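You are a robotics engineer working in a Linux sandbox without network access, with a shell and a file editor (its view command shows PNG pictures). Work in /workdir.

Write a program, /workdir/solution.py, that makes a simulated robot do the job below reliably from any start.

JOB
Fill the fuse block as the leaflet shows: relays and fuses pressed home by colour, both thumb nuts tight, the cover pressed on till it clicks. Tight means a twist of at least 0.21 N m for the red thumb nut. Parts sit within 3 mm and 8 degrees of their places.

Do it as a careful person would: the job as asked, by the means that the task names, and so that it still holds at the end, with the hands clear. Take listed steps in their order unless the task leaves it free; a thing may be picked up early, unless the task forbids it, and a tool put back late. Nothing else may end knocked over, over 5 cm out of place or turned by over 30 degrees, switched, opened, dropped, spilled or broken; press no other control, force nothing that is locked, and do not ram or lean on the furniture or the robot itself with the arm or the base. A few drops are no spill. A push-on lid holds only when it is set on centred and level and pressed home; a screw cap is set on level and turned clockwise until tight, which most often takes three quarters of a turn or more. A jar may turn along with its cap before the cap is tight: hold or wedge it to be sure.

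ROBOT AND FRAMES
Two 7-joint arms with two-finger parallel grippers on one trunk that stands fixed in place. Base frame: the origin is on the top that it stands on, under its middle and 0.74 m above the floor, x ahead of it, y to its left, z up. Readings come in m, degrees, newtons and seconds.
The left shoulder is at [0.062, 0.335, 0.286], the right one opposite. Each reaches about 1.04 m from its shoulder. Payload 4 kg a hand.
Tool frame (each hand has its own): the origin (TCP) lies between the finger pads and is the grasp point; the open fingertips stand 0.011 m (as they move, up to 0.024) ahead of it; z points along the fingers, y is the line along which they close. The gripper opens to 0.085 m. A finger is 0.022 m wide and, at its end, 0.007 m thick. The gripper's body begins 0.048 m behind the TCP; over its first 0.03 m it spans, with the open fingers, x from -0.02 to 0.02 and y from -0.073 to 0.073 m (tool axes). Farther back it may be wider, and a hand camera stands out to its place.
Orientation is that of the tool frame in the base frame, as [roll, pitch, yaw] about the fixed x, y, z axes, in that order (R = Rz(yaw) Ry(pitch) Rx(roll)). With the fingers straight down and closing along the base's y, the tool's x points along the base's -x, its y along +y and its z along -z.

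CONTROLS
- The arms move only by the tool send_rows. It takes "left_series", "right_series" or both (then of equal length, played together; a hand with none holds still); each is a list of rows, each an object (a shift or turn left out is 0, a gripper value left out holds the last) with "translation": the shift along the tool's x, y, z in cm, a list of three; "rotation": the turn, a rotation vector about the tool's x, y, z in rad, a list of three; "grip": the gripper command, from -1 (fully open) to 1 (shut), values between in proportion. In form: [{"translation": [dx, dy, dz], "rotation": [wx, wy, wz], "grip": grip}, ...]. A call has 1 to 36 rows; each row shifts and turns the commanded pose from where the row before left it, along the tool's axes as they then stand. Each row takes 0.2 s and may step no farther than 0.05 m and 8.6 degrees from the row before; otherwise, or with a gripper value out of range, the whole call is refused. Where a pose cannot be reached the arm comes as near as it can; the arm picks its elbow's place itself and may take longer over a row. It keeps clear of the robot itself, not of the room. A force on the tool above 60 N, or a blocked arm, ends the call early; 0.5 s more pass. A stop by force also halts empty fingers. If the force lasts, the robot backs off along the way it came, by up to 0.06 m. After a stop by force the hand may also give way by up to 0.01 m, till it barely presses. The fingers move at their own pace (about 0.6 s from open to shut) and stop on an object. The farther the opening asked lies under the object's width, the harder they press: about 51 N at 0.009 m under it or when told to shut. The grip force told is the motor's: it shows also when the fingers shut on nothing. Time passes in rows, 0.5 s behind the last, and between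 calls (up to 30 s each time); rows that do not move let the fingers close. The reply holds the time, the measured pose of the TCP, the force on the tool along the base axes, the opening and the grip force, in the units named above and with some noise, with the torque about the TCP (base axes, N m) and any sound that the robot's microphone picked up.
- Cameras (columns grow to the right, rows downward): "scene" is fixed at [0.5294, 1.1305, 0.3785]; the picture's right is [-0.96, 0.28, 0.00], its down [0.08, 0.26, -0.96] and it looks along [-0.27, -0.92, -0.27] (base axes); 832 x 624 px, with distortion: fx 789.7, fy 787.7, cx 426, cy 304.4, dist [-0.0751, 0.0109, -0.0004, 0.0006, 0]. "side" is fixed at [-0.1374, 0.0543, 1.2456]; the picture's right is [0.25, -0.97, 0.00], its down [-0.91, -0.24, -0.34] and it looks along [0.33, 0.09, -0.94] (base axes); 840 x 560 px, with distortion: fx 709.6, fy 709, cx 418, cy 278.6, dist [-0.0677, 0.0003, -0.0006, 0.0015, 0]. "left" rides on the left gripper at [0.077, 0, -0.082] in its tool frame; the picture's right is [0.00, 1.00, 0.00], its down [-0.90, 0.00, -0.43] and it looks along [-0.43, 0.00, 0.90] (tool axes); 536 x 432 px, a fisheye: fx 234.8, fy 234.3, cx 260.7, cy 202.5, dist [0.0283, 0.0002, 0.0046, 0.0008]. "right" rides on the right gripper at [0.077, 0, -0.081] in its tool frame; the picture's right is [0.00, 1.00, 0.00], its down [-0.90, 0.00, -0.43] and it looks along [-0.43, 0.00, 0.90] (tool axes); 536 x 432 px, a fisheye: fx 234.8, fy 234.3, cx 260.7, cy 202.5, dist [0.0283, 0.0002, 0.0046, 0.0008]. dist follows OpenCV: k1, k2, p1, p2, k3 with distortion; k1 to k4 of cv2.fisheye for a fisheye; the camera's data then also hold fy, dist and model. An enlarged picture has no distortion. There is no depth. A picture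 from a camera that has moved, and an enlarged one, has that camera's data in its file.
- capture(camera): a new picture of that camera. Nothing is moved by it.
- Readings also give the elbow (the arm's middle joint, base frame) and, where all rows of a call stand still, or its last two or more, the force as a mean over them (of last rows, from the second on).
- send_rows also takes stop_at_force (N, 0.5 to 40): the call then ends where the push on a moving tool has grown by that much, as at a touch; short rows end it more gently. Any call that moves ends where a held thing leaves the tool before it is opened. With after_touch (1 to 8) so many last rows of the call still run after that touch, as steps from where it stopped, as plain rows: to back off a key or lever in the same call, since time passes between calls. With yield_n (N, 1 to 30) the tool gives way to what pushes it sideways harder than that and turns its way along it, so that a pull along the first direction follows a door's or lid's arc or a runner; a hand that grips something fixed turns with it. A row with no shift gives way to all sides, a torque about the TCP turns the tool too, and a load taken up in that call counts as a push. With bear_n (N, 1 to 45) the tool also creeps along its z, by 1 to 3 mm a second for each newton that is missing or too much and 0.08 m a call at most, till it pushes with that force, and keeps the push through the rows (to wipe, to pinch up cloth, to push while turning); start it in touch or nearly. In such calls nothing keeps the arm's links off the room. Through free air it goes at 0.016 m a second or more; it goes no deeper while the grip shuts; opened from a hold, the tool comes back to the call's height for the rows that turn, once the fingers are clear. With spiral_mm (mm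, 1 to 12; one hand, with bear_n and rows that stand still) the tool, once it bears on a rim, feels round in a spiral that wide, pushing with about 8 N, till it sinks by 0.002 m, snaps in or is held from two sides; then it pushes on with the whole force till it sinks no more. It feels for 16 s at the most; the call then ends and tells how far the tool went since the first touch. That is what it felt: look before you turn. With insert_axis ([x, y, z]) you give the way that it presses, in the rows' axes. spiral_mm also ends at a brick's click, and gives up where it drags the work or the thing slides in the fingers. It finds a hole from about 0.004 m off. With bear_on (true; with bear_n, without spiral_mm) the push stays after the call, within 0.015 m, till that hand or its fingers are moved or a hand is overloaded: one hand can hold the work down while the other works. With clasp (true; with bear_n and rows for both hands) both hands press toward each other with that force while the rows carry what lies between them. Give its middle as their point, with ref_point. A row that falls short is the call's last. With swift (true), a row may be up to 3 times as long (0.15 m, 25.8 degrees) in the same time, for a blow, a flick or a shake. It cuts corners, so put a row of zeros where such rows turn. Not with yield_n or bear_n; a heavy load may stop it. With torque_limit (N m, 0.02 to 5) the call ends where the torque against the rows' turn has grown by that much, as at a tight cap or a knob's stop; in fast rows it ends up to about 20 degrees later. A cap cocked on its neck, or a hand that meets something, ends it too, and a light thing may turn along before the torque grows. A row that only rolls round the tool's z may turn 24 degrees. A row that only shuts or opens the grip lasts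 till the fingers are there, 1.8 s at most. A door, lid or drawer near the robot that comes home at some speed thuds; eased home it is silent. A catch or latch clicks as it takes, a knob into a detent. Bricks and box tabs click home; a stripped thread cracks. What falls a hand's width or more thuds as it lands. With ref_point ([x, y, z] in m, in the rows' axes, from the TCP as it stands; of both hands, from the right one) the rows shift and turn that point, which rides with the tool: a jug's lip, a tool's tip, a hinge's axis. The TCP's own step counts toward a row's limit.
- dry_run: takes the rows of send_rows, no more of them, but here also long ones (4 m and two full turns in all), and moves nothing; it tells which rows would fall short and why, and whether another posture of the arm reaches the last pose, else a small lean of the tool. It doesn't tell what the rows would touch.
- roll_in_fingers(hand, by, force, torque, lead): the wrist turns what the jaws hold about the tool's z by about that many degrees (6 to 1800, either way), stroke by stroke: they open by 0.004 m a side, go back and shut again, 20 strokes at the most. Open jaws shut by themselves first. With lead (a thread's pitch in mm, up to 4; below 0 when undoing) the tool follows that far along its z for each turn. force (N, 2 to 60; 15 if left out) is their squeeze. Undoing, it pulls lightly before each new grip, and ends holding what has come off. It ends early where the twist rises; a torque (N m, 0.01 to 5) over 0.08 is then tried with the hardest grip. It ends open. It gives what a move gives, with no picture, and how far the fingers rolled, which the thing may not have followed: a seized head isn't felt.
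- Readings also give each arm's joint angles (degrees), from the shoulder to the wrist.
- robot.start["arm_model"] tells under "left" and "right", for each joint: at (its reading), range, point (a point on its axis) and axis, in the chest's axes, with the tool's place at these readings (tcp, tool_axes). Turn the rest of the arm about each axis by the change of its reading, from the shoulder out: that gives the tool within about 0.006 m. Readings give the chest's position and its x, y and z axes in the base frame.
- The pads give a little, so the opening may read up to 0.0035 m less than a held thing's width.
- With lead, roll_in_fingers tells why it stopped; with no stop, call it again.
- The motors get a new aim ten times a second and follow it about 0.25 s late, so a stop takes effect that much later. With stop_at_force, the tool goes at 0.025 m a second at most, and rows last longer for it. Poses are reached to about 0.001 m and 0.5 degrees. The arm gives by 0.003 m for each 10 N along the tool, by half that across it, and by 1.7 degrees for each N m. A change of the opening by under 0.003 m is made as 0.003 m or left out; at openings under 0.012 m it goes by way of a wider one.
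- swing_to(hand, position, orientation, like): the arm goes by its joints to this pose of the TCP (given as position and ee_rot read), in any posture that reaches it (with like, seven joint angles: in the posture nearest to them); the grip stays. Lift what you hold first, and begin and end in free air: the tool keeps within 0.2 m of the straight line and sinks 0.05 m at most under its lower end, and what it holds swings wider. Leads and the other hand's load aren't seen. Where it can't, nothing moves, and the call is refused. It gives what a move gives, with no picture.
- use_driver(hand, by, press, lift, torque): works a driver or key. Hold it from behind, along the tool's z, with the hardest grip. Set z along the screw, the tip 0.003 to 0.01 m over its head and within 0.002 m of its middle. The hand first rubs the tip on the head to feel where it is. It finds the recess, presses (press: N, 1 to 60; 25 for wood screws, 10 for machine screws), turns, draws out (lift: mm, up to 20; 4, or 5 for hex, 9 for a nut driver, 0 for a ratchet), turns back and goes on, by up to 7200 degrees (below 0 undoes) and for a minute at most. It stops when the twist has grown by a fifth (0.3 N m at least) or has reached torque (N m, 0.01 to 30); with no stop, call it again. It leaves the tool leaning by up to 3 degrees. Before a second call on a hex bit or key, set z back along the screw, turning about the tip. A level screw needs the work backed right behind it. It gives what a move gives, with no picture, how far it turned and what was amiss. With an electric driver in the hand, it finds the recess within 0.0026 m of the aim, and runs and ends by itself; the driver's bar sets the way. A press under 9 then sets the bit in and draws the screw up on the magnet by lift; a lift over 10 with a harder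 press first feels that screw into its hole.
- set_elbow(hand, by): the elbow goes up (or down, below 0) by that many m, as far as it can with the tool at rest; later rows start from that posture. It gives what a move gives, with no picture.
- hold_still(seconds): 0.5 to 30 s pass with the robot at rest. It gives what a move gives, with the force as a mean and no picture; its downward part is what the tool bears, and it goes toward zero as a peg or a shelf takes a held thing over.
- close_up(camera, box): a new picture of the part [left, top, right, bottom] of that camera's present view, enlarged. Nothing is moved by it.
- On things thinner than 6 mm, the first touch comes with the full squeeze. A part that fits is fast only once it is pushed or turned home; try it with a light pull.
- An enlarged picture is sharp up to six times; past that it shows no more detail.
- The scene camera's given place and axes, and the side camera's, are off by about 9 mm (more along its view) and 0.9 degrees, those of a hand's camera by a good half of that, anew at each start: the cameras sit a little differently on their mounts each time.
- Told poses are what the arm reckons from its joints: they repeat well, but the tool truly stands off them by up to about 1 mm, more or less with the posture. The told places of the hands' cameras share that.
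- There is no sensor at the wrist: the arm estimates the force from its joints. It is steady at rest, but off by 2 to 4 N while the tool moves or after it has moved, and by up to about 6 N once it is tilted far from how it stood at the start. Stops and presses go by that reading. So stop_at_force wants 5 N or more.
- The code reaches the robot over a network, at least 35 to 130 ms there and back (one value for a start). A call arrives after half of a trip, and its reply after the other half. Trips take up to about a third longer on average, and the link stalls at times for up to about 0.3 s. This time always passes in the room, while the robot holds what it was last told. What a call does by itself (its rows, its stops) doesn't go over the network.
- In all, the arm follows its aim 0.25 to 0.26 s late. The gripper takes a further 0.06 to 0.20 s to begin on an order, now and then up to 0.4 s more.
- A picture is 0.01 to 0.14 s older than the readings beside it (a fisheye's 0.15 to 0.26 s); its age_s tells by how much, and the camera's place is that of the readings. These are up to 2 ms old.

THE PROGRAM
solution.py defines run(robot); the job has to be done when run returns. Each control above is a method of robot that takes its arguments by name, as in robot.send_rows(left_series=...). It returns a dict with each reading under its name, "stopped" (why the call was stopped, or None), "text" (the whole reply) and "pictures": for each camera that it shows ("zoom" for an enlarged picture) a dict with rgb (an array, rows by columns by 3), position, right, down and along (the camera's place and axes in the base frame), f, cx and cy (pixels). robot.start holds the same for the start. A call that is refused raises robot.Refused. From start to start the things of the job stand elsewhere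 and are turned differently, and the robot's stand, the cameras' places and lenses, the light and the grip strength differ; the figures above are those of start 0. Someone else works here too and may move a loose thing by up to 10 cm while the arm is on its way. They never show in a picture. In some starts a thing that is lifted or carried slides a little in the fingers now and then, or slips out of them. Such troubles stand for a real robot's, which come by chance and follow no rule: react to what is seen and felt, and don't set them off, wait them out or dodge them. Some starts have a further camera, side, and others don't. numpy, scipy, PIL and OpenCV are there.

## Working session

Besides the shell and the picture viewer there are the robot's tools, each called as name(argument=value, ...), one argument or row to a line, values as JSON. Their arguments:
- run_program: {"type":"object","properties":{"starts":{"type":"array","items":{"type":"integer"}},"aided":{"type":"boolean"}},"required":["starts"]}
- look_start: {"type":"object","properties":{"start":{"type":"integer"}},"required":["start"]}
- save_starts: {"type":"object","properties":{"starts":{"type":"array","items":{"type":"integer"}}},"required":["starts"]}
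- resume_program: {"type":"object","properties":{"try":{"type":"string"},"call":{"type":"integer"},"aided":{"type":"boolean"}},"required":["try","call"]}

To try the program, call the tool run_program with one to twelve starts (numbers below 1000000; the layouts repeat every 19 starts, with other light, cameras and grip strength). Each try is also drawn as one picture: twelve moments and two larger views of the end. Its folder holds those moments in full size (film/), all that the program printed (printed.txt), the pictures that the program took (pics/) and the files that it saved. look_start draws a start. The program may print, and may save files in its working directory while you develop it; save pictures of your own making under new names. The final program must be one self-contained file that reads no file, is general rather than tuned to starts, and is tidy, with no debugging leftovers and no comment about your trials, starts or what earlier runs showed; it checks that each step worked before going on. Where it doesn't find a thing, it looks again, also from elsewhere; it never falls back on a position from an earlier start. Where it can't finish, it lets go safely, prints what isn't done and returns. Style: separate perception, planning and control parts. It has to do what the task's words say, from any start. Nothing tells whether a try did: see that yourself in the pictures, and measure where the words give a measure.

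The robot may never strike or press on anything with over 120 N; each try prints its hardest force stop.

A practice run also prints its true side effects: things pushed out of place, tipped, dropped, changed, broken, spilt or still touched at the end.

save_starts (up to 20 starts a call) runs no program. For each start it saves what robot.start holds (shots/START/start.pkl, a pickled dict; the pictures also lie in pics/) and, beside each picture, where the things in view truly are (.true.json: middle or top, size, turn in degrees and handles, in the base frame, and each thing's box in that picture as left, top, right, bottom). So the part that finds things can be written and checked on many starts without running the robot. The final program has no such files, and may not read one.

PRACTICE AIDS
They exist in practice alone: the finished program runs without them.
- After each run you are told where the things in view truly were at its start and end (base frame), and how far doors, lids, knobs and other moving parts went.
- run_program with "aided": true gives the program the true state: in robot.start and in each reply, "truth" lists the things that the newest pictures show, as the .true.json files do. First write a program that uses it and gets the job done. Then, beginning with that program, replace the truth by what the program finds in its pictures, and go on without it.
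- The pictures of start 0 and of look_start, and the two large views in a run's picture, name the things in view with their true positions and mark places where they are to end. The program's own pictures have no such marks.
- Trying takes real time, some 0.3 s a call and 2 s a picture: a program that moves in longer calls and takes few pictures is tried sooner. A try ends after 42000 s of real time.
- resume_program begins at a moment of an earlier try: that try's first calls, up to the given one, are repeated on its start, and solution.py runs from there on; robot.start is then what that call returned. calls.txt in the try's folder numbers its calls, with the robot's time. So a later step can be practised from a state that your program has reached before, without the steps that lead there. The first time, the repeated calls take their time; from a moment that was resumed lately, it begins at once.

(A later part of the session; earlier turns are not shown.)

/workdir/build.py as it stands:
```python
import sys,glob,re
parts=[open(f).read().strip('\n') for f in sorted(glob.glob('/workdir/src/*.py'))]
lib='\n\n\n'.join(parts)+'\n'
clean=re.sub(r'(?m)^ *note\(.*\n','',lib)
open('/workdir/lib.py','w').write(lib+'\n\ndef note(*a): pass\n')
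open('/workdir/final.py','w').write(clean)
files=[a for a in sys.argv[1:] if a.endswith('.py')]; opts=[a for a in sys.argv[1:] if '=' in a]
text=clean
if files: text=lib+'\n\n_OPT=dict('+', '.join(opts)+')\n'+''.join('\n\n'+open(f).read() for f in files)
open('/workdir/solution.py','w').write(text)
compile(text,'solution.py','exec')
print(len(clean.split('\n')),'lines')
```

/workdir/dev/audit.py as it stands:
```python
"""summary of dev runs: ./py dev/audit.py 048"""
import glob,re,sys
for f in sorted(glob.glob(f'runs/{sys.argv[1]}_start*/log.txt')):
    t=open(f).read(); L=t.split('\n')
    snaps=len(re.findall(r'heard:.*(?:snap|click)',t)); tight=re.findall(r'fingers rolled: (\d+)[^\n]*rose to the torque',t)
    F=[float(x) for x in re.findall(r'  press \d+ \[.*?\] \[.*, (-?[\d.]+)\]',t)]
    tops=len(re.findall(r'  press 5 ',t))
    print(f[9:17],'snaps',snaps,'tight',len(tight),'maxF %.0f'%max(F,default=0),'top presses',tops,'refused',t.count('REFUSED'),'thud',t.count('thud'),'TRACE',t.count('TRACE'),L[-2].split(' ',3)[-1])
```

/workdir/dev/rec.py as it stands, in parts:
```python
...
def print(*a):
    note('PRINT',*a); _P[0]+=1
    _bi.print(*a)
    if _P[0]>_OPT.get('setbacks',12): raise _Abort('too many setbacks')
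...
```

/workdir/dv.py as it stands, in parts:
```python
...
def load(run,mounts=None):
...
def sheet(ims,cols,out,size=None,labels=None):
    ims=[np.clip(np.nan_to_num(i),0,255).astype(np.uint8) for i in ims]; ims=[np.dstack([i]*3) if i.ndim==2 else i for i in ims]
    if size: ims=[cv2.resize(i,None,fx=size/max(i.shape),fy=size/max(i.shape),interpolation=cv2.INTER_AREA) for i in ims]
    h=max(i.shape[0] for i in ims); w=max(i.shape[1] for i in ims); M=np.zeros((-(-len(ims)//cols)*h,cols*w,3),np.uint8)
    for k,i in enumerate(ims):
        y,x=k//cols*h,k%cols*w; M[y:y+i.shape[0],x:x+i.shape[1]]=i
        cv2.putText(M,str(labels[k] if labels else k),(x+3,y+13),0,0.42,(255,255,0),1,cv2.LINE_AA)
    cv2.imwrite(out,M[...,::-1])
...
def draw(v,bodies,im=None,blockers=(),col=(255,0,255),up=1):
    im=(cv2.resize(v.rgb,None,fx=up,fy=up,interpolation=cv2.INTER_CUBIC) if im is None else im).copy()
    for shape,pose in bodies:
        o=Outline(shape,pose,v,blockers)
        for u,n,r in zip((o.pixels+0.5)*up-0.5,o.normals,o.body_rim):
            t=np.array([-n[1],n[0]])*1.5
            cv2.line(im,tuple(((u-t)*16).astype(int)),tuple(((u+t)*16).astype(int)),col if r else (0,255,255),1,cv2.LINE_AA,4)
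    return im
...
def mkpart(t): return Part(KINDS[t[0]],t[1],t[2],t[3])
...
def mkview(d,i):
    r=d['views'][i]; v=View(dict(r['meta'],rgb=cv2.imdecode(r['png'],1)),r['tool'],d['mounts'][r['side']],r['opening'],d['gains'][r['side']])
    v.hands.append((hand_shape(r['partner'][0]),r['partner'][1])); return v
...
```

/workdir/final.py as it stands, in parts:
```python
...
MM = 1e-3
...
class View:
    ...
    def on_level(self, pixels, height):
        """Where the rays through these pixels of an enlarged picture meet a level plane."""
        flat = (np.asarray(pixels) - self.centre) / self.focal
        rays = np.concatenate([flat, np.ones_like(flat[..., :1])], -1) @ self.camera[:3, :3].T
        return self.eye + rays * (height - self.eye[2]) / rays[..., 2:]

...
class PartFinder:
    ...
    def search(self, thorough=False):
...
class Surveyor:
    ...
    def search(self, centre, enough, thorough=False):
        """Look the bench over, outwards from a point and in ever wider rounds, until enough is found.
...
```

run_program(
  starts=[182,183,184,185,186,187,188,189,190,191,192,193],
  aided=true,
)

```text
start 182: the program ran to its end; ended at 1523 s after 676 calls; force stops 0; side effects: none; picture: runs/051_start182/film.png
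truly, at the start (base frame, m): main fuse middle [0.348, -0.204, 0.028], turned -103.0 degrees; black plug-in relay middle [0.415, -0.133, 0.025], turned -103.0 degrees; grey plug-in relay middle [0.44, 0.018, 0.014], turned 76.0 degrees; green plug-in relay middle [0.405, -0.18, 0.025], turned -103.0 degrees; black plug-in relay middle [0.394, -0.227, 0.025], turned -103.0 degrees; grey plug-in relay middle [0.426, -0.086, 0.025], turned -103.0 degrees; orange maxi fuse middle [0.362, -0.105, 0.023], turned -103.0 degrees; blue maxi fuse middle [0.38, -0.023, 0.023], turned -103.0 degrees; green maxi fuse middle [0.353, -0.146, 0.023], turned -103.0 degrees; red maxi fuse middle [0.371, -0.064, 0.023], turned -103.0 degrees; red blade fuse middle [0.308, -0.091, 0.021], turned -103.0 degrees; blue blade fuse middle [0.175, 0.066, 0.002], turned 64.0 degrees; beige blade fuse middle [0.079, -0.096, 0.002], turned -22.0 degrees; yellow blade fuse middle [0.316, 0.094, 0.002], turned 88.0 degrees; blue blade fuse middle [0.301, -0.12, 0.021], turned -103.0 degrees; green blade fuse middle [0.172, -0.018, 0.002], turned -34.0 degrees
truly, at the end (base frame, m): main fuse middle [0.277, 0.159, 0.045], turned -90.0 degrees; black plug-in relay middle [0.359, 0.336, 0.055], turned -90.0 degrees; grey plug-in relay middle [0.359, 0.144, 0.056], turned -90.0 degrees; green plug-in relay middle [0.359, 0.24, 0.055], turned -90.0 degrees; black plug-in relay middle [0.359, 0.192, 0.056], turned -90.0 degrees; grey plug-in relay middle [0.359, 0.288, 0.055], turned -91.0 degrees; orange maxi fuse middle [0.3, 0.343, 0.054], turned 90.0 degrees; blue maxi fuse middle [0.3, 0.304, 0.054], turned -90.0 degrees; green maxi fuse middle [0.3, 0.265, 0.054], turned -90.0 degrees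; red maxi fuse middle [0.3, 0.226, 0.054], turned -90.0 degrees; red blade fuse middle [0.263, 0.349, 0.046], turned -90.0 degrees; blue blade fuse middle [0.263, 0.245, 0.046], turned 90.0 degrees; beige blade fuse middle [0.263, 0.297, 0.046], turned 90.0 degrees; yellow blade fuse middle [0.263, 0.271, 0.046], turned 90.0 degrees; blue blade fuse middle [0.263, 0.323, 0.046], turned -90.0 degrees; green blade fuse middle [0.263, 0.219, 0.046], turned 90.0 degrees
The fuse block is filled and covered.

start 183: the program ran to its end; ended at 1653 s after 746 calls; force stops 0; side effects: none; picture: runs/051_start183/film.png
truly, at the start (base frame, m): main fuse middle [0.333, -0.156, 0.028], turned -90.0 degrees; black plug-in relay middle [0.383, -0.072, 0.025], turned -90.0 degrees; grey plug-in relay middle [0.447, 0.037, 0.014], turned -147.0 degrees; green plug-in relay middle [0.383, -0.12, 0.025], turned -90.0 degrees; black plug-in relay middle [0.383, -0.168, 0.025], turned -90.0 degrees; grey plug-in relay middle [0.383, -0.024, 0.025], turned -90.0 degrees; orange maxi fuse middle [0.325, -0.056, 0.023], turned -90.0 degrees; blue maxi fuse middle [0.325, 0.028, 0.023], turned -90.0 degrees; green maxi fuse middle [0.325, -0.098, 0.023], turned -90.0 degrees; red maxi fuse middle [0.325, -0.014, 0.023], turned -90.0 degrees; red blade fuse middle [0.175, 0.065, 0.002], turned 168.0 degrees; blue blade fuse middle [0.196, 0.203, 0.002], turned 85.0 degrees; beige blade fuse middle [0.1, 0.008, 0.002], turned 75.0 degrees; yellow blade fuse middle [0.224, 0.156, 0.002], turned 15.0 degrees; blue blade fuse middle [0.176, 0.015, 0.002], turned -159.0 degrees; green blade fuse middle [0.269, -0.026, 0.021], turned -90.0 degrees
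truly, at the end (base frame, m): main fuse middle [0.277, 0.159, 0.045], turned -90.0 degrees; black plug-in relay middle [0.359, 0.336, 0.055], turned -90.0 degrees; grey plug-in relay middle [0.359, 0.144, 0.055], turned -90.0 degrees; green plug-in relay middle [0.359, 0.24, 0.055], turned -90.0 degrees; black plug-in relay middle [0.359, 0.192, 0.055], turned -90.0 degrees; grey plug-in relay middle [0.359, 0.288, 0.055], turned -90.0 degrees; orange maxi fuse middle [0.3, 0.343, 0.054], turned -90.0 degrees; blue maxi fuse middle [0.3, 0.304, 0.054], turned -90.0 degrees; green maxi fuse middle [0.3, 0.265, 0.054], turned -90.0 degrees; red maxi fuse middle [0.3, 0.226, 0.054], turned -90.0 degrees; red blade fuse middle [0.263, 0.349, 0.047], turned 90.0 degrees; blue blade fuse middle [0.263, 0.245, 0.046], turned 90.0 degrees; beige blade fuse middle [0.263, 0.297, 0.046], turned 90.0 degrees; yellow blade fuse middle [0.263, 0.271, 0.047], turned 90.0 degrees; blue blade fuse middle [0.263, 0.323, 0.046], turned 90.0 degrees; green blade fuse middle [0.263, 0.219, 0.046], turned -90.0 degrees
The fuse block is filled and covered.

start 184: the program ran to its end; ended at 1819 s after 776 calls; force stops 0; side effects: none; picture: runs/051_start184/film.png
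truly, at the start (base frame, m): main fuse middle [0.333, -0.456, 0.028], turned -90.0 degrees; black plug-in relay middle [0.383, -0.372, 0.025], turned -90.0 degrees; grey plug-in relay middle [0.442, -0.262, 0.014], turned 61.0 degrees; green plug-in relay middle [0.383, -0.42, 0.025], turned -90.0 degrees; black plug-in relay middle [0.469, -0.547, 0.014], turned 25.0 degrees; grey plug-in relay middle [0.383, -0.324, 0.025], turned -90.0 degrees; orange maxi fuse middle [0.325, -0.356, 0.023], turned -90.0 degrees; blue maxi fuse middle [0.325, -0.272, 0.023], turned -90.0 degrees; green maxi fuse middle [0.325, -0.398, 0.023], turned -90.0 degrees; red maxi fuse middle [0.325, -0.314, 0.023], turned -90.0 degrees; red blade fuse middle [0.135, -0.297, 0.002], turned -164.0 degrees; blue blade fuse middle [0.165, -0.185, 0.002], turned 45.0 degrees; beige blade fuse middle [0.269, -0.413, 0.021], turned -90.0 degrees; yellow blade fuse middle [0.219, -0.269, 0.002], turned 60.0 degrees; blue blade fuse middle [0.19, -0.408, 0.002], turned 112.0 degrees; green blade fuse middle [0.129, -0.246, 0.002], turned 28.0 degrees
truly, at the end (base frame, m): main fuse middle [0.277, -0.141, 0.045], turned -90.0 degrees; black plug-in relay middle [0.359, 0.036, 0.055], turned -90.0 degrees; grey plug-in relay middle [0.359, -0.156, 0.055], turned -90.0 degrees; green plug-in relay middle [0.359, -0.06, 0.055], turned -90.0 degrees; black plug-in relay middle [0.359, -0.108, 0.055], turned -90.0 degrees; grey plug-in relay middle [0.359, -0.012, 0.055], turned -90.0 degrees; orange maxi fuse middle [0.3, 0.043, 0.054], turned -90.0 degrees; blue maxi fuse middle [0.3, 0.004, 0.054], turned -90.0 degrees; green maxi fuse middle [0.3, -0.035, 0.054], turned 90.0 degrees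; red maxi fuse middle [0.3, -0.074, 0.054], turned -90.0 degrees; red blade fuse middle [0.263, 0.049, 0.046], turned 90.0 degrees; blue blade fuse middle [0.263, 0.023, 0.046], turned 90.0 degrees; beige blade fuse middle [0.263, -0.003, 0.046], turned -90.0 degrees; yellow blade fuse middle [0.263, -0.029, 0.046], turned 90.0 degrees; blue blade fuse middle [0.263, -0.055, 0.046], turned 90.0 degrees; green blade fuse middle [0.263, -0.081, 0.046], turned 90.0 degrees
The fuse block is filled and covered.

start 185: the program ran to its end; ended at 1746 s after 779 calls; force stops 0; side effects: none; picture: runs/051_start185/film.png
truly, at the start (base frame, m): main fuse middle [0.333, -0.156, 0.028], turned -90.0 degrees; black plug-in relay middle [0.383, -0.072, 0.025], turned -90.0 degrees; grey plug-in relay middle [0.476, -0.036, 0.014], turned 162.0 degrees; green plug-in relay middle [0.383, -0.12, 0.025], turned -90.0 degrees; black plug-in relay middle [0.311, -0.241, 0.014], turned 24.0 degrees; grey plug-in relay middle [0.383, -0.024, 0.025], turned -90.0 degrees; orange maxi fuse middle [0.325, -0.056, 0.023], turned -90.0 degrees; blue maxi fuse middle [0.348, 0.082, 0.004], turned -77.0 degrees; green maxi fuse middle [0.325, -0.098, 0.023], turned -90.0 degrees; red maxi fuse middle [0.325, -0.014, 0.023], turned -90.0 degrees; red blade fuse middle [0.15, 0.065, 0.002], turned -156.0 degrees; blue blade fuse middle [0.118, 0.185, 0.002], turned 9.0 degrees; beige blade fuse middle [0.269, -0.113, 0.021], turned -90.0 degrees; yellow blade fuse middle [0.211, 0.09, 0.002], turned -25.0 degrees; blue blade fuse middle [0.099, 0.027, 0.002], turned 31.0 degrees; green blade fuse middle [0.269, -0.026, 0.021], turned -90.0 degrees
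truly, at the end (base frame, m): main fuse middle [0.277, 0.159, 0.045], turned -90.0 degrees; black plug-in relay middle [0.359, 0.336, 0.055], turned -90.0 degrees; grey plug-in relay middle [0.359, 0.144, 0.055], turned -90.0 degrees; green plug-in relay middle [0.359, 0.24, 0.055], turned -90.0 degrees; black plug-in relay middle [0.359, 0.192, 0.055], turned -90.0 degrees; grey plug-in relay middle [0.359, 0.288, 0.055], turned -90.0 degrees; orange maxi fuse middle [0.3, 0.343, 0.054], turned -90.0 degrees; blue maxi fuse middle [0.3, 0.304, 0.054], turned 90.0 degrees; green maxi fuse middle [0.3, 0.265, 0.054], turned -90.0 degrees; red maxi fuse middle [0.3, 0.226, 0.054], turned -90.0 degrees; red blade fuse middle [0.263, 0.349, 0.046], turned 90.0 degrees; blue blade fuse middle [0.263, 0.323, 0.046], turned -90.0 degrees; beige blade fuse middle [0.263, 0.297, 0.046], turned -90.0 degrees; yellow blade fuse middle [0.263, 0.271, 0.046], turned 90.0 degrees; blue blade fuse middle [0.263, 0.245, 0.046], turned 90.0 degrees; green blade fuse middle [0.263, 0.219, 0.046], turned -90.0 degrees
red thumb nut (inner stud): the left hand did not get through: stopped in row 4 (left hand): the force on the tool changed by as much as was asked; the commanded pose now lies on the row's line, as far along as the tool got
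grey relay (SPARK): the part is not where it seemed to be
grey relay (SPARK): the part is not where it seemed to be
The fuse block is filled and covered.

start 186: the program ran to its end; ended at 1940 s after 817 calls; force stops 0; side effects: none; picture: runs/051_start186/film.png
truly, at the start (base frame, m): main fuse middle [0.333, -0.556, 0.028], turned -90.0 degrees; black plug-in relay middle [0.442, -0.468, 0.014], turned -111.0 degrees; grey plug-in relay middle [0.478, -0.377, 0.014], turned 17.0 degrees; green plug-in relay middle [0.383, -0.52, 0.025], turned -90.0 degrees; black plug-in relay middle [0.383, -0.568, 0.025], turned -90.0 degrees; grey plug-in relay middle [0.383, -0.424, 0.025], turned -90.0 degrees; orange maxi fuse middle [0.325, -0.456, 0.023], turned -90.0 degrees; blue maxi fuse middle [0.328, -0.317, 0.004], turned -161.0 degrees; green maxi fuse middle [0.325, -0.498, 0.023], turned -90.0 degrees; red maxi fuse middle [0.325, -0.414, 0.023], turned -90.0 degrees; red blade fuse middle [0.269, -0.455, 0.021], turned -90.0 degrees; blue blade fuse middle [0.169, -0.311, 0.002], turned 129.0 degrees; beige blade fuse middle [0.269, -0.513, 0.021], turned -90.0 degrees; yellow blade fuse middle [0.224, -0.306, 0.002], turned -106.0 degrees; blue blade fuse middle [0.117, -0.411, 0.002], turned -21.0 degrees; green blade fuse middle [0.269, -0.426, 0.021], turned -90.0 degrees
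truly, at the end (base frame, m): main fuse middle [0.277, -0.242, 0.045], turned 90.0 degrees; black plug-in relay middle [0.359, -0.208, 0.055], turned -90.0 degrees; grey plug-in relay middle [0.359, -0.256, 0.055], turned -90.0 degrees; green plug-in relay middle [0.359, -0.16, 0.055], turned -90.0 degrees; black plug-in relay middle [0.359, -0.064, 0.055], turned -90.0 degrees; grey plug-in relay middle [0.359, -0.112, 0.055], turned -90.0 degrees; orange maxi fuse middle [0.3, -0.057, 0.054], turned -90.0 degrees; blue maxi fuse middle [0.3, -0.096, 0.054], turned 90.0 degrees; green maxi fuse middle [0.3, -0.135, 0.054], turned -90.0 degrees; red maxi fuse middle [0.3, -0.174, 0.054], turned 90.0 degrees; red blade fuse middle [0.263, -0.051, 0.046], turned 90.0 degrees; blue blade fuse middle [0.263, -0.077, 0.046], turned 90.0 degrees; beige blade fuse middle [0.263, -0.103, 0.046], turned 90.0 degrees; yellow blade fuse middle [0.263, -0.129, 0.046], turned 90.0 degrees; blue blade fuse middle [0.263, -0.155, 0.046], turned -90.0 degrees; green blade fuse middle [0.263, -0.181, 0.046], turned 90.0 degrees
beige blade fuse (5 A): the part is not where it seemed to be
blue blade fuse (15 A): the part is not where it seemed to be
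The fuse block is filled and covered.

start 187: the program ran to its end; ended at 1624 s after 737 calls; force stops 0; side effects: none; picture: runs/051_start187/film.png
truly, at the start (base frame, m): main fuse middle [0.349, -0.175, 0.028], turned -88.0 degrees; black plug-in relay middle [0.396, -0.09, 0.025], turned -88.0 degrees; grey plug-in relay middle [0.219, 0.104, 0.014], turned -169.0 degrees; green plug-in relay middle [0.397, -0.137, 0.025], turned -88.0 degrees; black plug-in relay middle [0.399, -0.185, 0.025], turned -88.0 degrees; grey plug-in relay middle [0.394, -0.042, 0.025], turned -88.0 degrees; orange maxi fuse middle [0.337, -0.076, 0.023], turned -88.0 degrees; blue maxi fuse middle [0.209, 0.173, 0.004], turned -146.0 degrees; green maxi fuse middle [0.339, -0.118, 0.023], turned -88.0 degrees; red maxi fuse middle [0.335, -0.034, 0.023], turned -88.0 degrees; red blade fuse middle [0.288, 0.082, 0.002], turned -65.0 degrees; blue blade fuse middle [0.143, -0.012, 0.002], turned -5.0 degrees; beige blade fuse middle [0.152, -0.119, 0.002], turned -163.0 degrees; yellow blade fuse middle [0.167, 0.084, 0.002], turned 127.0 degrees; blue blade fuse middle [0.103, 0.086, 0.002], turned -81.0 degrees; green blade fuse middle [0.28, -0.048, 0.021], turned -88.0 degrees
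truly, at the end (base frame, m): main fuse middle [0.278, 0.159, 0.045], turned -90.0 degrees; black plug-in relay middle [0.359, 0.336, 0.055], turned -90.0 degrees; grey plug-in relay middle [0.359, 0.144, 0.055], turned -90.0 degrees; green plug-in relay middle [0.359, 0.24, 0.055], turned -90.0 degrees; black plug-in relay middle [0.359, 0.192, 0.055], turned -90.0 degrees; grey plug-in relay middle [0.359, 0.288, 0.055], turned -90.0 degrees; orange maxi fuse middle [0.3, 0.343, 0.054], turned -90.0 degrees; blue maxi fuse middle [0.3, 0.304, 0.054], turned 90.0 degrees; green maxi fuse middle [0.3, 0.265, 0.054], turned -90.0 degrees; red maxi fuse middle [0.3, 0.226, 0.054], turned -90.0 degrees; red blade fuse middle [0.263, 0.349, 0.046], turned 90.0 degrees; blue blade fuse middle [0.263, 0.323, 0.046], turned 90.0 degrees; beige blade fuse middle [0.263, 0.297, 0.046], turned 90.0 degrees; yellow blade fuse middle [0.263, 0.271, 0.046], turned 90.0 degrees; blue blade fuse middle [0.263, 0.245, 0.047], turned 90.0 degrees; green blade fuse middle [0.263, 0.219, 0.046], turned -90.0 degrees
The fuse block is filled and covered.

start 188: the program ran to its end; ended at 1676 s after 747 calls; force stops 0; side effects: none; picture: runs/051_start188/film.png
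truly, at the start (base frame, m): main fuse middle [0.333, -0.156, 0.028], turned -90.0 degrees; black plug-in relay middle [0.536, 0.019, 0.014], turned 65.0 degrees; grey plug-in relay middle [0.383, 0.024, 0.025], turned -90.0 degrees; green plug-in relay middle [0.483, -0.1, 0.014], turned -104.0 degrees; black plug-in relay middle [0.594, -0.06, 0.014], turned -64.0 degrees; grey plug-in relay middle [0.465, -0.028, 0.014], turned -5.0 degrees; orange maxi fuse middle [0.325, -0.056, 0.023], turned -90.0 degrees; blue maxi fuse middle [0.321, 0.079, 0.004], turned -108.0 degrees; green maxi fuse middle [0.325, -0.098, 0.023], turned -90.0 degrees; red maxi fuse middle [0.325, -0.014, 0.023], turned -90.0 degrees; red blade fuse middle [0.269, -0.055, 0.021], turned -90.0 degrees; blue blade fuse middle [0.109, 0.086, 0.002], turned -161.0 degrees; beige blade fuse middle [0.269, -0.113, 0.021], turned -90.0 degrees; yellow blade fuse middle [0.269, 0.003, 0.021], turned -90.0 degrees; blue blade fuse middle [0.269, -0.084, 0.021], turned -90.0 degrees; green blade fuse middle [0.269, -0.026, 0.021], turned -90.0 degrees
truly, at the end (base frame, m): main fuse middle [0.276, 0.159, 0.045], turned -90.0 degrees; black plug-in relay middle [0.359, 0.192, 0.055], turned -90.0 degrees; grey plug-in relay middle [0.359, 0.288, 0.055], turned -90.0 degrees; green plug-in relay middle [0.359, 0.24, 0.055], turned -90.0 degrees; black plug-in relay middle [0.359, 0.336, 0.055], turned -90.0 degrees; grey plug-in relay middle [0.359, 0.144, 0.055], turned -90.0 degrees; orange maxi fuse middle [0.3, 0.343, 0.054], turned -90.0 degrees; blue maxi fuse middle [0.3, 0.304, 0.054], turned 90.0 degrees; green maxi fuse middle [0.3, 0.265, 0.054], turned -90.0 degrees; red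 maxi fuse middle [0.3, 0.226, 0.054], turned -90.0 degrees; red blade fuse middle [0.263, 0.349, 0.046], turned -90.0 degrees; blue blade fuse middle [0.263, 0.245, 0.046], turned -90.0 degrees; beige blade fuse middle [0.263, 0.297, 0.046], turned -90.0 degrees; yellow blade fuse middle [0.263, 0.271, 0.046], turned -90.0 degrees; blue blade fuse middle [0.263, 0.323, 0.046], turned -90.0 degrees; green blade fuse middle [0.263, 0.219, 0.046], turned -90.0 degrees
The fuse block is filled and covered.

start 189: the program ran to its end; ended at 1938 s after 839 calls; force stops 0; side effects: none; picture: runs/051_start189/film.png
truly, at the start (base frame, m): main fuse middle [0.283, -0.156, 0.028], turned -90.0 degrees; black plug-in relay middle [0.499, -0.075, 0.014], turned 79.0 degrees; grey plug-in relay middle [0.416, 0.097, 0.014], turned 121.0 degrees; green plug-in relay middle [0.333, -0.12, 0.025], turned -90.0 degrees; black plug-in relay middle [0.437, -0.088, 0.014], turned 94.0 degrees; grey plug-in relay middle [0.409, -0.025, 0.014], turned -79.0 degrees; orange maxi fuse middle [0.275, -0.056, 0.023], turned -90.0 degrees; blue maxi fuse middle [0.275, 0.076, 0.004], turned -4.0 degrees; green maxi fuse middle [0.275, -0.098, 0.023], turned -90.0 degrees; red maxi fuse middle [0.275, -0.014, 0.023], turned -90.0 degrees; red blade fuse middle [0.219, -0.055, 0.021], turned -90.0 degrees; blue blade fuse middle [0.138, 0.182, 0.002], turned 65.0 degrees; beige blade fuse middle [0.219, -0.113, 0.021], turned -90.0 degrees; yellow blade fuse middle [0.134, -0.049, 0.002], turned 3.0 degrees; blue blade fuse middle [0.219, -0.084, 0.021], turned -90.0 degrees; green blade fuse middle [0.219, -0.026, 0.021], turned -90.0 degrees
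truly, at the end (base frame, m): main fuse middle [0.227, 0.159, 0.045], turned -90.0 degrees; black plug-in relay middle [0.309, 0.192, 0.055], turned -90.0 degrees; grey plug-in relay middle [0.309, 0.288, 0.055], turned -90.0 degrees; green plug-in relay middle [0.309, 0.24, 0.055], turned -90.0 degrees; black plug-in relay middle [0.309, 0.336, 0.055], turned -90.0 degrees; grey plug-in relay middle [0.309, 0.144, 0.055], turned -90.0 degrees; orange maxi fuse middle [0.25, 0.343, 0.054], turned -90.0 degrees; blue maxi fuse middle [0.25, 0.304, 0.054], turned 90.0 degrees; green maxi fuse middle [0.25, 0.265, 0.054], turned -90.0 degrees; red maxi fuse middle [0.25, 0.226, 0.054], turned -90.0 degrees; red blade fuse middle [0.213, 0.349, 0.046], turned -90.0 degrees; blue blade fuse middle [0.213, 0.245, 0.047], turned 90.0 degrees; beige blade fuse middle [0.213, 0.297, 0.046], turned 90.0 degrees; yellow blade fuse middle [0.213, 0.271, 0.046], turned 90.0 degrees; blue blade fuse middle [0.213, 0.323, 0.046], turned -90.0 degrees; green blade fuse middle [0.213, 0.219, 0.046], turned 90.0 degrees
red thumb nut (outer stud): the red thumb nut is no longer where it was
grey relay (FUEL): the right arm was stopped: stopped (right hand): the held thing left the tool; the commanded pose is now the measured one
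green blade fuse (30 A): the green blade fuse has slipped out of the right hand
The fuse block is filled and covered.

start 190: the program ran to its end; ended at 1613 s after 759 calls; force stops 0; side effects: none; picture: runs/051_start190/film.png
truly, at the start (base frame, m): main fuse middle [0.333, -0.206, 0.028], turned -90.0 degrees; black plug-in relay middle [0.383, -0.122, 0.025], turned -90.0 degrees; grey plug-in relay middle [0.434, 0.095, 0.014], turned -30.0 degrees; green plug-in relay middle [0.383, -0.17, 0.025], turned -90.0 degrees; black plug-in relay middle [0.419, -0.257, 0.017], turned -5.0 degrees; grey plug-in relay middle [0.383, -0.074, 0.025], turned -90.0 degrees; orange maxi fuse middle [0.325, -0.106, 0.023], turned -90.0 degrees; blue maxi fuse middle [0.325, -0.022, 0.023], turned -90.0 degrees; green maxi fuse middle [0.325, -0.148, 0.023], turned -90.0 degrees; red maxi fuse middle [0.325, -0.064, 0.023], turned -90.0 degrees; red blade fuse middle [0.207, -0.046, 0.002], turned -175.0 degrees; blue blade fuse middle [0.16, 0.002, 0.002], turned -151.0 degrees; beige blade fuse middle [0.129, -0.184, 0.002], turned 120.0 degrees; yellow blade fuse middle [0.132, 0.126, 0.002], turned 179.0 degrees; blue blade fuse middle [0.099, -0.113, 0.002], turned -117.0 degrees; green blade fuse middle [0.205, -0.124, 0.002], turned 143.0 degrees
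truly, at the end (base frame, m): main fuse middle [0.277, 0.109, 0.045], turned -90.0 degrees; black plug-in relay middle [0.359, 0.286, 0.055], turned -90.0 degrees; grey plug-in relay middle [0.359, 0.094, 0.055], turned -90.0 degrees; green plug-in relay middle [0.359, 0.19, 0.055], turned -90.0 degrees; black plug-in relay middle [0.359, 0.142, 0.055], turned -90.0 degrees; grey plug-in relay middle [0.359, 0.238, 0.055], turned -90.0 degrees; orange maxi fuse middle [0.3, 0.293, 0.054], turned -90.0 degrees; blue maxi fuse middle [0.3, 0.254, 0.054], turned -90.0 degrees; green maxi fuse middle [0.3, 0.215, 0.054], turned -90.0 degrees; red maxi fuse middle [0.3, 0.176, 0.054], turned -90.0 degrees; red blade fuse middle [0.263, 0.299, 0.047], turned 90.0 degrees; blue blade fuse middle [0.263, 0.273, 0.046], turned 90.0 degrees; beige blade fuse middle [0.263, 0.247, 0.046], turned 90.0 degrees; yellow blade fuse middle [0.263, 0.221, 0.046], turned 90.0 degrees; blue blade fuse middle [0.263, 0.195, 0.046], turned 90.0 degrees; green blade fuse middle [0.263, 0.169, 0.046], turned 90.0 degrees
The fuse block is filled and covered.

start 191: the program ran to its end; ended at 1571 s after 735 calls; force stops 0; side effects: none; picture: runs/051_start191/film.png
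truly, at the start (base frame, m): main fuse middle [0.352, -0.202, 0.028], turned -89.0 degrees; black plug-in relay middle [0.4, -0.118, 0.025], turned -89.0 degrees; grey plug-in relay middle [0.398, -0.022, 0.025], turned -89.0 degrees; green plug-in relay middle [0.401, -0.165, 0.025], turned -89.0 degrees; black plug-in relay middle [0.402, -0.213, 0.025], turned -89.0 degrees; grey plug-in relay middle [0.399, -0.07, 0.025], turned -89.0 degrees; orange maxi fuse middle [0.342, -0.103, 0.023], turned -89.0 degrees; blue maxi fuse middle [0.34, -0.019, 0.023], turned -89.0 degrees; green maxi fuse middle [0.343, -0.144, 0.023], turned -89.0 degrees; red maxi fuse middle [0.341, -0.061, 0.023], turned -89.0 degrees; red blade fuse middle [0.112, -0.057, 0.002], turned -159.0 degrees; blue blade fuse middle [0.189, 0.123, 0.002], turned 91.0 degrees; beige blade fuse middle [0.083, -0.129, 0.002], turned 154.0 degrees; yellow blade fuse middle [0.138, 0.133, 0.002], turned -146.0 degrees; blue blade fuse middle [0.286, -0.131, 0.021], turned -89.0 degrees; green blade fuse middle [0.354, 0.097, 0.002], turned -8.0 degrees
truly, at the end (base frame, m): main fuse middle [0.277, 0.159, 0.045], turned -90.0 degrees; black plug-in relay middle [0.359, 0.336, 0.055], turned -90.0 degrees; grey plug-in relay middle [0.359, 0.288, 0.055], turned -90.0 degrees; green plug-in relay middle [0.359, 0.24, 0.055], turned -90.0 degrees; black plug-in relay middle [0.359, 0.192, 0.055], turned -90.0 degrees; grey plug-in relay middle [0.359, 0.144, 0.055], turned -91.0 degrees; orange maxi fuse middle [0.3, 0.343, 0.054], turned 90.0 degrees; blue maxi fuse middle [0.3, 0.304, 0.054], turned -90.0 degrees; green maxi fuse middle [0.3, 0.265, 0.054], turned -90.0 degrees; red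 maxi fuse middle [0.3, 0.226, 0.054], turned -90.0 degrees; red blade fuse middle [0.263, 0.349, 0.046], turned 90.0 degrees; blue blade fuse middle [0.263, 0.245, 0.046], turned 90.0 degrees; beige blade fuse middle [0.263, 0.297, 0.046], turned 90.0 degrees; yellow blade fuse middle [0.263, 0.271, 0.047], turned 90.0 degrees; blue blade fuse middle [0.263, 0.323, 0.046], turned -90.0 degrees; green blade fuse middle [0.263, 0.219, 0.046], turned 90.0 degrees
The fuse block is filled and covered.

start 192: the program ran to its end; ended at 1584 s after 713 calls; force stops 0; side effects: none; picture: runs/051_start192/film.png
truly, at the start (base frame, m): main fuse middle [0.385, -0.223, 0.028], turned -85.0 degrees; black plug-in relay middle [0.428, -0.135, 0.025], turned -85.0 degrees; grey plug-in relay middle [0.419, -0.04, 0.025], turned -85.0 degrees; green plug-in relay middle [0.432, -0.183, 0.025], turned -85.0 degrees; black plug-in relay middle [0.436, -0.231, 0.025], turned -85.0 degrees; grey plug-in relay middle [0.424, -0.088, 0.025], turned -85.0 degrees; orange maxi fuse middle [0.368, -0.124, 0.023], turned -85.0 degrees; blue maxi fuse middle [0.361, -0.041, 0.023], turned -85.0 degrees; green maxi fuse middle [0.372, -0.166, 0.023], turned -85.0 degrees; red maxi fuse middle [0.365, -0.083, 0.023], turned -85.0 degrees; red blade fuse middle [0.09, -0.051, 0.002], turned -125.0 degrees; blue blade fuse middle [0.367, 0.04, 0.002], turned -41.0 degrees; beige blade fuse middle [0.318, -0.186, 0.021], turned -85.0 degrees; yellow blade fuse middle [0.277, 0.037, 0.002], turned -16.0 degrees; blue blade fuse middle [0.121, -0.101, 0.002], turned 174.0 degrees; green blade fuse middle [0.128, 0.075, 0.002], turned -57.0 degrees
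truly, at the end (base frame, m): main fuse middle [0.277, 0.109, 0.045], turned -90.0 degrees; black plug-in relay middle [0.359, 0.286, 0.055], turned -90.0 degrees; grey plug-in relay middle [0.359, 0.238, 0.055], turned -90.0 degrees; green plug-in relay middle [0.359, 0.19, 0.055], turned -90.0 degrees; black plug-in relay middle [0.359, 0.142, 0.055], turned -90.0 degrees; grey plug-in relay middle [0.359, 0.094, 0.055], turned -90.0 degrees; orange maxi fuse middle [0.3, 0.293, 0.054], turned -90.0 degrees; blue maxi fuse middle [0.3, 0.254, 0.054], turned -90.0 degrees; green maxi fuse middle [0.3, 0.215, 0.054], turned -90.0 degrees; red maxi fuse middle [0.3, 0.176, 0.054], turned -90.0 degrees; red blade fuse middle [0.263, 0.299, 0.046], turned 90.0 degrees; blue blade fuse middle [0.263, 0.195, 0.046], turned 90.0 degrees; beige blade fuse middle [0.263, 0.247, 0.046], turned -90.0 degrees; yellow blade fuse middle [0.263, 0.221, 0.046], turned 90.0 degrees; blue blade fuse middle [0.263, 0.273, 0.046], turned 90.0 degrees; green blade fuse middle [0.263, 0.169, 0.046], turned 90.0 degrees
The fuse block is filled and covered.

start 193: the program ran to its end; ended at 1552 s after 698 calls; force stops 0; side effects: none; picture: runs/051_start193/film.png
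truly, at the start (base frame, m): main fuse middle [0.333, -0.156, 0.028], turned -90.0 degrees; black plug-in relay middle [0.383, -0.072, 0.025], turned -90.0 degrees; grey plug-in relay middle [0.417, 0.085, 0.014], turned 153.0 degrees; green plug-in relay middle [0.383, -0.12, 0.025], turned -90.0 degrees; black plug-in relay middle [0.383, -0.168, 0.025], turned -90.0 degrees; grey plug-in relay middle [0.383, -0.024, 0.025], turned -90.0 degrees; orange maxi fuse middle [0.325, -0.056, 0.023], turned -90.0 degrees; blue maxi fuse middle [0.325, 0.028, 0.023], turned -90.0 degrees; green maxi fuse middle [0.325, -0.098, 0.023], turned -90.0 degrees; red maxi fuse middle [0.325, -0.014, 0.023], turned -90.0 degrees; red blade fuse middle [0.269, -0.055, 0.021], turned -90.0 degrees; blue blade fuse middle [0.137, 0.128, 0.002], turned -174.0 degrees; beige blade fuse middle [0.09, -0.099, 0.002], turned 114.0 degrees; yellow blade fuse middle [0.131, 0.036, 0.002], turned 21.0 degrees; blue blade fuse middle [0.196, -0.114, 0.002], turned 176.0 degrees; green blade fuse middle [0.174, -0.018, 0.002], turned -175.0 degrees
truly, at the end (base frame, m): main fuse middle [0.277, 0.158, 0.045], turned -90.0 degrees; black plug-in relay middle [0.359, 0.336, 0.055], turned -90.0 degrees; grey plug-in relay middle [0.359, 0.144, 0.055], turned -90.0 degrees; green plug-in relay middle [0.359, 0.24, 0.055], turned -90.0 degrees; black plug-in relay middle [0.359, 0.192, 0.055], turned -90.0 degrees; grey plug-in relay middle [0.359, 0.288, 0.055], turned -90.0 degrees; orange maxi fuse middle [0.3, 0.343, 0.054], turned -90.0 degrees; blue maxi fuse middle [0.3, 0.304, 0.054], turned -90.0 degrees; green maxi fuse middle [0.3, 0.265, 0.054], turned -90.0 degrees; red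 maxi fuse middle [0.3, 0.226, 0.054], turned -90.0 degrees; red blade fuse middle [0.263, 0.349, 0.046], turned -90.0 degrees; blue blade fuse middle [0.263, 0.245, 0.046], turned 90.0 degrees; beige blade fuse middle [0.263, 0.297, 0.046], turned 90.0 degrees; yellow blade fuse middle [0.263, 0.271, 0.046], turned 90.0 degrees; blue blade fuse middle [0.263, 0.323, 0.046], turned 90.0 degrees; green blade fuse middle [0.263, 0.219, 0.047], turned 90.0 degrees
red thumb nut (inner stud): the red thumb nut is no longer where it was
The fuse block is filled and covered.
```

```bash
cd /workdir; python build.py; ./py dev/audit.py 051; ./lg 051_start185 170 'press |snapshot|held|lowered|line_up|look_at|measure_load|felt' | awk -F'[# ]' '$2<400' | cut -c1-170 | grep -v "heard\|bear_n"
```

```text
2766 lines
start182 snaps 16 tight 2 maxF 52 top presses 0 refused 0 thud 0 TRACE 0 END real 2191 cpu 136
start183 snaps 16 tight 2 maxF 54 top presses 0 refused 2 thud 0 TRACE 0 END real 2531 cpu 339
start184 snaps 16 tight 2 maxF 42 top presses 0 refused 2 thud 0 TRACE 0 END real 2614 cpu 288
start185 snaps 16 tight 2 maxF 45 top presses 0 refused 2 thud 0 TRACE 0 END real 2469 cpu 206
start186 snaps 16 tight 2 maxF 41 top presses 0 refused 8 thud 0 TRACE 0 END real 2796 cpu 312
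start187 snaps 16 tight 2 maxF 43 top presses 0 refused 4 thud 0 TRACE 0 END real 2316 cpu 169
start188 snaps 16 tight 2 maxF 54 top presses 0 refused 6 thud 0 TRACE 0 END real 2286 cpu 138
start189 snaps 16 tight 2 maxF 44 top presses 0 refused 0 thud 0 TRACE 0 END real 2613 cpu 173
start190 snaps 16 tight 2 maxF 46 top presses 0 refused 7 thud 0 TRACE 0 END real 2217 cpu 134
start191 snaps 16 tight 2 maxF 48 top presses 0 refused 2 thud 0 TRACE 0 END real 2186 cpu 143
start192 snaps 16 tight 2 maxF 51 top presses 0 refused 2 thud 0 TRACE 0 END real 2209 cpu 161
start193 snaps 16 tight 2 maxF 51 top presses 0 refused 4 thud 0 TRACE 0 END real 2132 cpu 159
#45 t100 v14 calibrate True [358.806 239.899] -89.96 [358.722 239.723] -89.96 cpu 3.3
#69 t148 v22 begin wall 0.655 19 [] cpu 37.3
#69 t148 v22 pick_for == teal main fuse (125 A): right fit at [ 0.333 -0.156  0.029] q0.79 up 1.00 lean 1 gripcost 0.3 
#78 t166 v24 shut right w 16.7 for 16.6
#88 t181 v26 pick_for == red thumb nut (inner stud): left pass at [ 0.166 -0.162  0.009] q0.72 up -1.00 lean 0 gripcost 0.9 cpu 2.0
#99 t205 v28     send_rows left stop_at_force=14 F [-0.3, -0.6, 2.8] w 0.024 stopped in row 4 (left hand): the force on the tool changed by as much as was asked; the comm
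#100 t207 v28 PRINT red thumb nut (inner stud): the left hand did not get through: stopped in row 4 (left hand): the force on the tool changed by as much as was asked; th
#106 t216 v30 pick_for == red thumb nut (inner stud): left fit at [ 0.171 -0.158  0.009] q0.92 up 1.00 lean 0 gripcost 0.7 
#116 t236 v32 shut left w 27.5 for 27.8
#124 t310 v33     roll_in_fingers left F [-0.3, -1.5, 0.1] w 0.0416 fingers rolled: 960.0 strokes: 6
#125 t311 v33 rolled 960 [-0.4  0.1 -3.5]
#128 t385 v33     roll_in_fingers left F [-0.6, -3.0, -2.4] w 0.0416 fingers rolled: 900.0 strokes: 6
#129 t386 v33 rolled 900 [-0.3  0.1 -6.6]
#132 t426 v33     roll_in_fingers left F [-1.2, -0.5, -1.5] w 0.0413 fingers rolled: 296.0 strokes: 4 stopped: the twist at the wrist rose to the torque asked for
#133 t427 v33 rolled 296 [ 0.   0.2 -7.4]
#136 t430 v34 pick_for == red thumb nut (outer stud): left pass at [ 0.176 -0.185  0.009] q0.89 up -1.00 lean 0 gripcost 0.9 
#145 t444 v36 shut left w 14.9 for 16.0
#160 t470 v40 shut right w 27.5 for 27.8
#172 t558 v41     roll_in_fingers right F [0.3, -0.1, -1.0] w 0.0413 fingers rolled: 920.0 strokes: 6
#173 t559 v41 rolled 920 [ 0.8  0.1 -2.9]
#176 t619 v41     roll_in_fingers right F [0.0, 0.6, -1.5] w 0.0413 fingers rolled: 720.0 strokes: 5
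#177 t620 v41 rolled 720 [ 0.  -0.8 -4.5]
#180 t674 v41     roll_in_fingers right F [-1.1, 1.0, -0.9] w 0.0413 fingers rolled: 501.0 strokes: 5 stopped: the twist at the wrist rose to the torque asked for
#181 t675 v41 rolled 501 [ 0.5 -1.1 -6.7]
#184 t678 v42 pick_for == black relay (MAIN): left fit at [ 0.383 -0.073  0.03 ] q0.87 up 1.00 lean 0 gripcost 0.2 
#196 t703 v44 shut left w 28.1 for 28.0
#212 t726 v46 pick_for == grey relay (FUEL): left fit at [ 0.382 -0.024  0.03 ] q0.87 up 1.00 lean 0 gripcost 0.2 
#221 t739 v48 shut left w 28.1 for 28.0
#237 t762 v50 pick_for == green relay (FAN): left fit at [ 0.382 -0.12   0.03 ] q0.92 up 1.00 lean 0 gripcost 0.2 
#246 t775 v52 shut left w 28.1 for 28.0
#261 t796 v54 pick_for == black relay (START): left pass at [ 0.306 -0.244  0.014] q0.83 up -0.00 lean 0 gripcost 0.2 cpu 2.6
#270 t812 v56 shut left w 28.1 for 28.0
#283 t833 v60 shut right w 28.4 for 28.0
#303 t869 v62 pick_for == grey relay (SPARK): left pass at [ 0.482 -0.038  0.014] q0.76 up 0.00 lean 0 gripcost 0.1 
#310 t900 v63 PRINT grey relay (SPARK): the part is not where it seemed to be
#316 t907 v65 pick_for == grey relay (SPARK): right pass at [ 0.481 -0.037  0.014] q0.85 up -0.00 lean 0 gripcost 0.1 cpu 2.4
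#323 t924 v66 PRINT grey relay (SPARK): the part is not where it seemed to be
#329 t930 v68 pick_for == grey relay (SPARK): left pass at [ 0.481 -0.037  0.014] q0.70 up 0.00 lean 0 gripcost 0.2 cpu 2.2
#341 t956 v70 shut left w 28.1 for 28.0
#354 t981 v74 shut right w 28.1 for 28.0
#375 t1019 v76 pick_for == orange maxi fuse (40 A): right fit at [ 0.325 -0.056  0.029] q0.90 up 1.00 lean 10 gripcost 3.6 
#384 t1033 v78 shut right w 8.9 for 8.9
```

```bash
cd /workdir && ./lg 051_start186 170 'press |snapshot|held|lowered|line_up|look_at|measure_load|felt|send_rows|REFUSED' | grep -B1 -A2 "PRINT" | cut -c1-150; cat > /tmp/a.py <<'E'
from dv import *
ims=[];lab=[]
import re
ids=[int(re.search(r' v(\d+)',l)[1])-1 for l in open('runs/051_start186/log.txt') if 'not where' in l]
for run,ids in (('051_start185',(26,27,29,62,65,68)),('051_start186',ids)):
    d=pickle.load(open(glob.glob(f'runs/{run}*/rec.pkl')[0],'rb'))
    for i in ids:
        v=mkview(d,i); st=d['views'][i]['state']; size=320
        im=cv2.resize(v.rgb,None,fx=size/536,fy=size/536,interpolation=cv2.INTER_AREA)
        ims.append(draw(v,[mkpart(p).body for p in st['loose']],im=im,up=size/536)); lab.append(f'{run[-3:]} v{i}')
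        c=v.on_level(v.size/2,0.01)
        for s in (st,d['views'][i+1]['state']): print(i,[(p[1],(mkpart(p).middle/MM).round().tolist(),p[2][2,:3].round(1).tolist(),round(p[3],2)) for p in s['loose'] if np.linalg.norm(mkpart(p).middle-c)<0.02])
sheet(ims,4,'/tmp/v.png',labels=lab)
E
./py /tmp/a.py
```

```text
#552 t1410 v103 pick_for == beige blade fuse (5 A): right fit at [ 0.379 -0.424  0.026] q0.75 up 0.97 lean 15 gripcost 0.3 cpu 2.1
#556 t1419 v104 PRINT beige blade fuse (5 A): the part is not where it seemed to be
#559 t1424 v105 pick_for == beige blade fuse (5 A): right fit at [ 0.27  -0.513  0.024] q0.97 up 1.00 lean 10 gripcost 3.8 cpu 2.2
#568 t1441 v107 shut right w 5.3 for 5.1
--
#686 t1695 v123 pick_for == blue blade fuse (15 A): left fit at [0.419 0.035 0.013] q0.58 up 1.00 lean 0 gripcost 0.3 cpu 2.4
#693 t1714 v124 PRINT blue blade fuse (15 A): the part is not where it seemed to be
#696 t1717 v125 pick_for == blue blade fuse (15 A): right move at [0.425 0.03  0.003] q0.94 up -0.00 lean 0 gripcost 1.4 cpu 19.6
#707 t1756 v127 shut right w 19.2 for 19.2
--
#798 t1906 v142 shut right w 14.0 for 13.0
#817 t1940 v144 PRINT The fuse block is filled and covered.
#817 t1940 v144 END real 2796 cpu 312
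26 [('red', [166.0, -162.0, 9.0], [-0.0, 0.0, -1.0], np.float64(0.72))]
26 [('red', [171.0, -158.0, 9.0], [0.0, 0.0, 1.0], np.float64(0.92))]
27 [('red', [171.0, -158.0, 9.0], [0.0, 0.0, 1.0], np.float64(0.92))]
27 []
29 []
29 []
62 [('grey', [482.0, -38.0, 14.0], [1.0, -0.0, 0.0], np.float64(0.76))]
62 [('black', [481.0, -38.0, 14.0], [1.0, -0.0, -0.0], np.float64(0.9))]
65 [('grey', [481.0, -37.0, 14.0], [1.0, 0.0, -0.0], np.float64(0.85))]
65 [('black', [481.0, -37.0, 14.0], [1.0, -0.0, 0.0], np.float64(0.85))]
68 [('grey', [481.0, -37.0, 14.0], [1.0, -0.0, 0.0], np.float64(0.7))]
68 [('grey', [481.0, -37.0, 14.0], [1.0, -0.0, 0.0], np.float64(0.85))]
103 [('beige', [379.0, -424.0, 26.0], [-0.2, -0.2, 1.0], np.float64(0.75))]
103 []
123 [('blue', [419.0, 35.0, 13.0], [-0.0, -0.0, 1.0], np.float64(0.58)), ('blue', [426.0, 30.0, 3.0], [-0.0, 1.0, -0.0], np.float64(0.95))]
123 [('blue', [425.0, 30.0, 3.0], [0.0, 1.0, -0.0], np.float64(0.94))]
```

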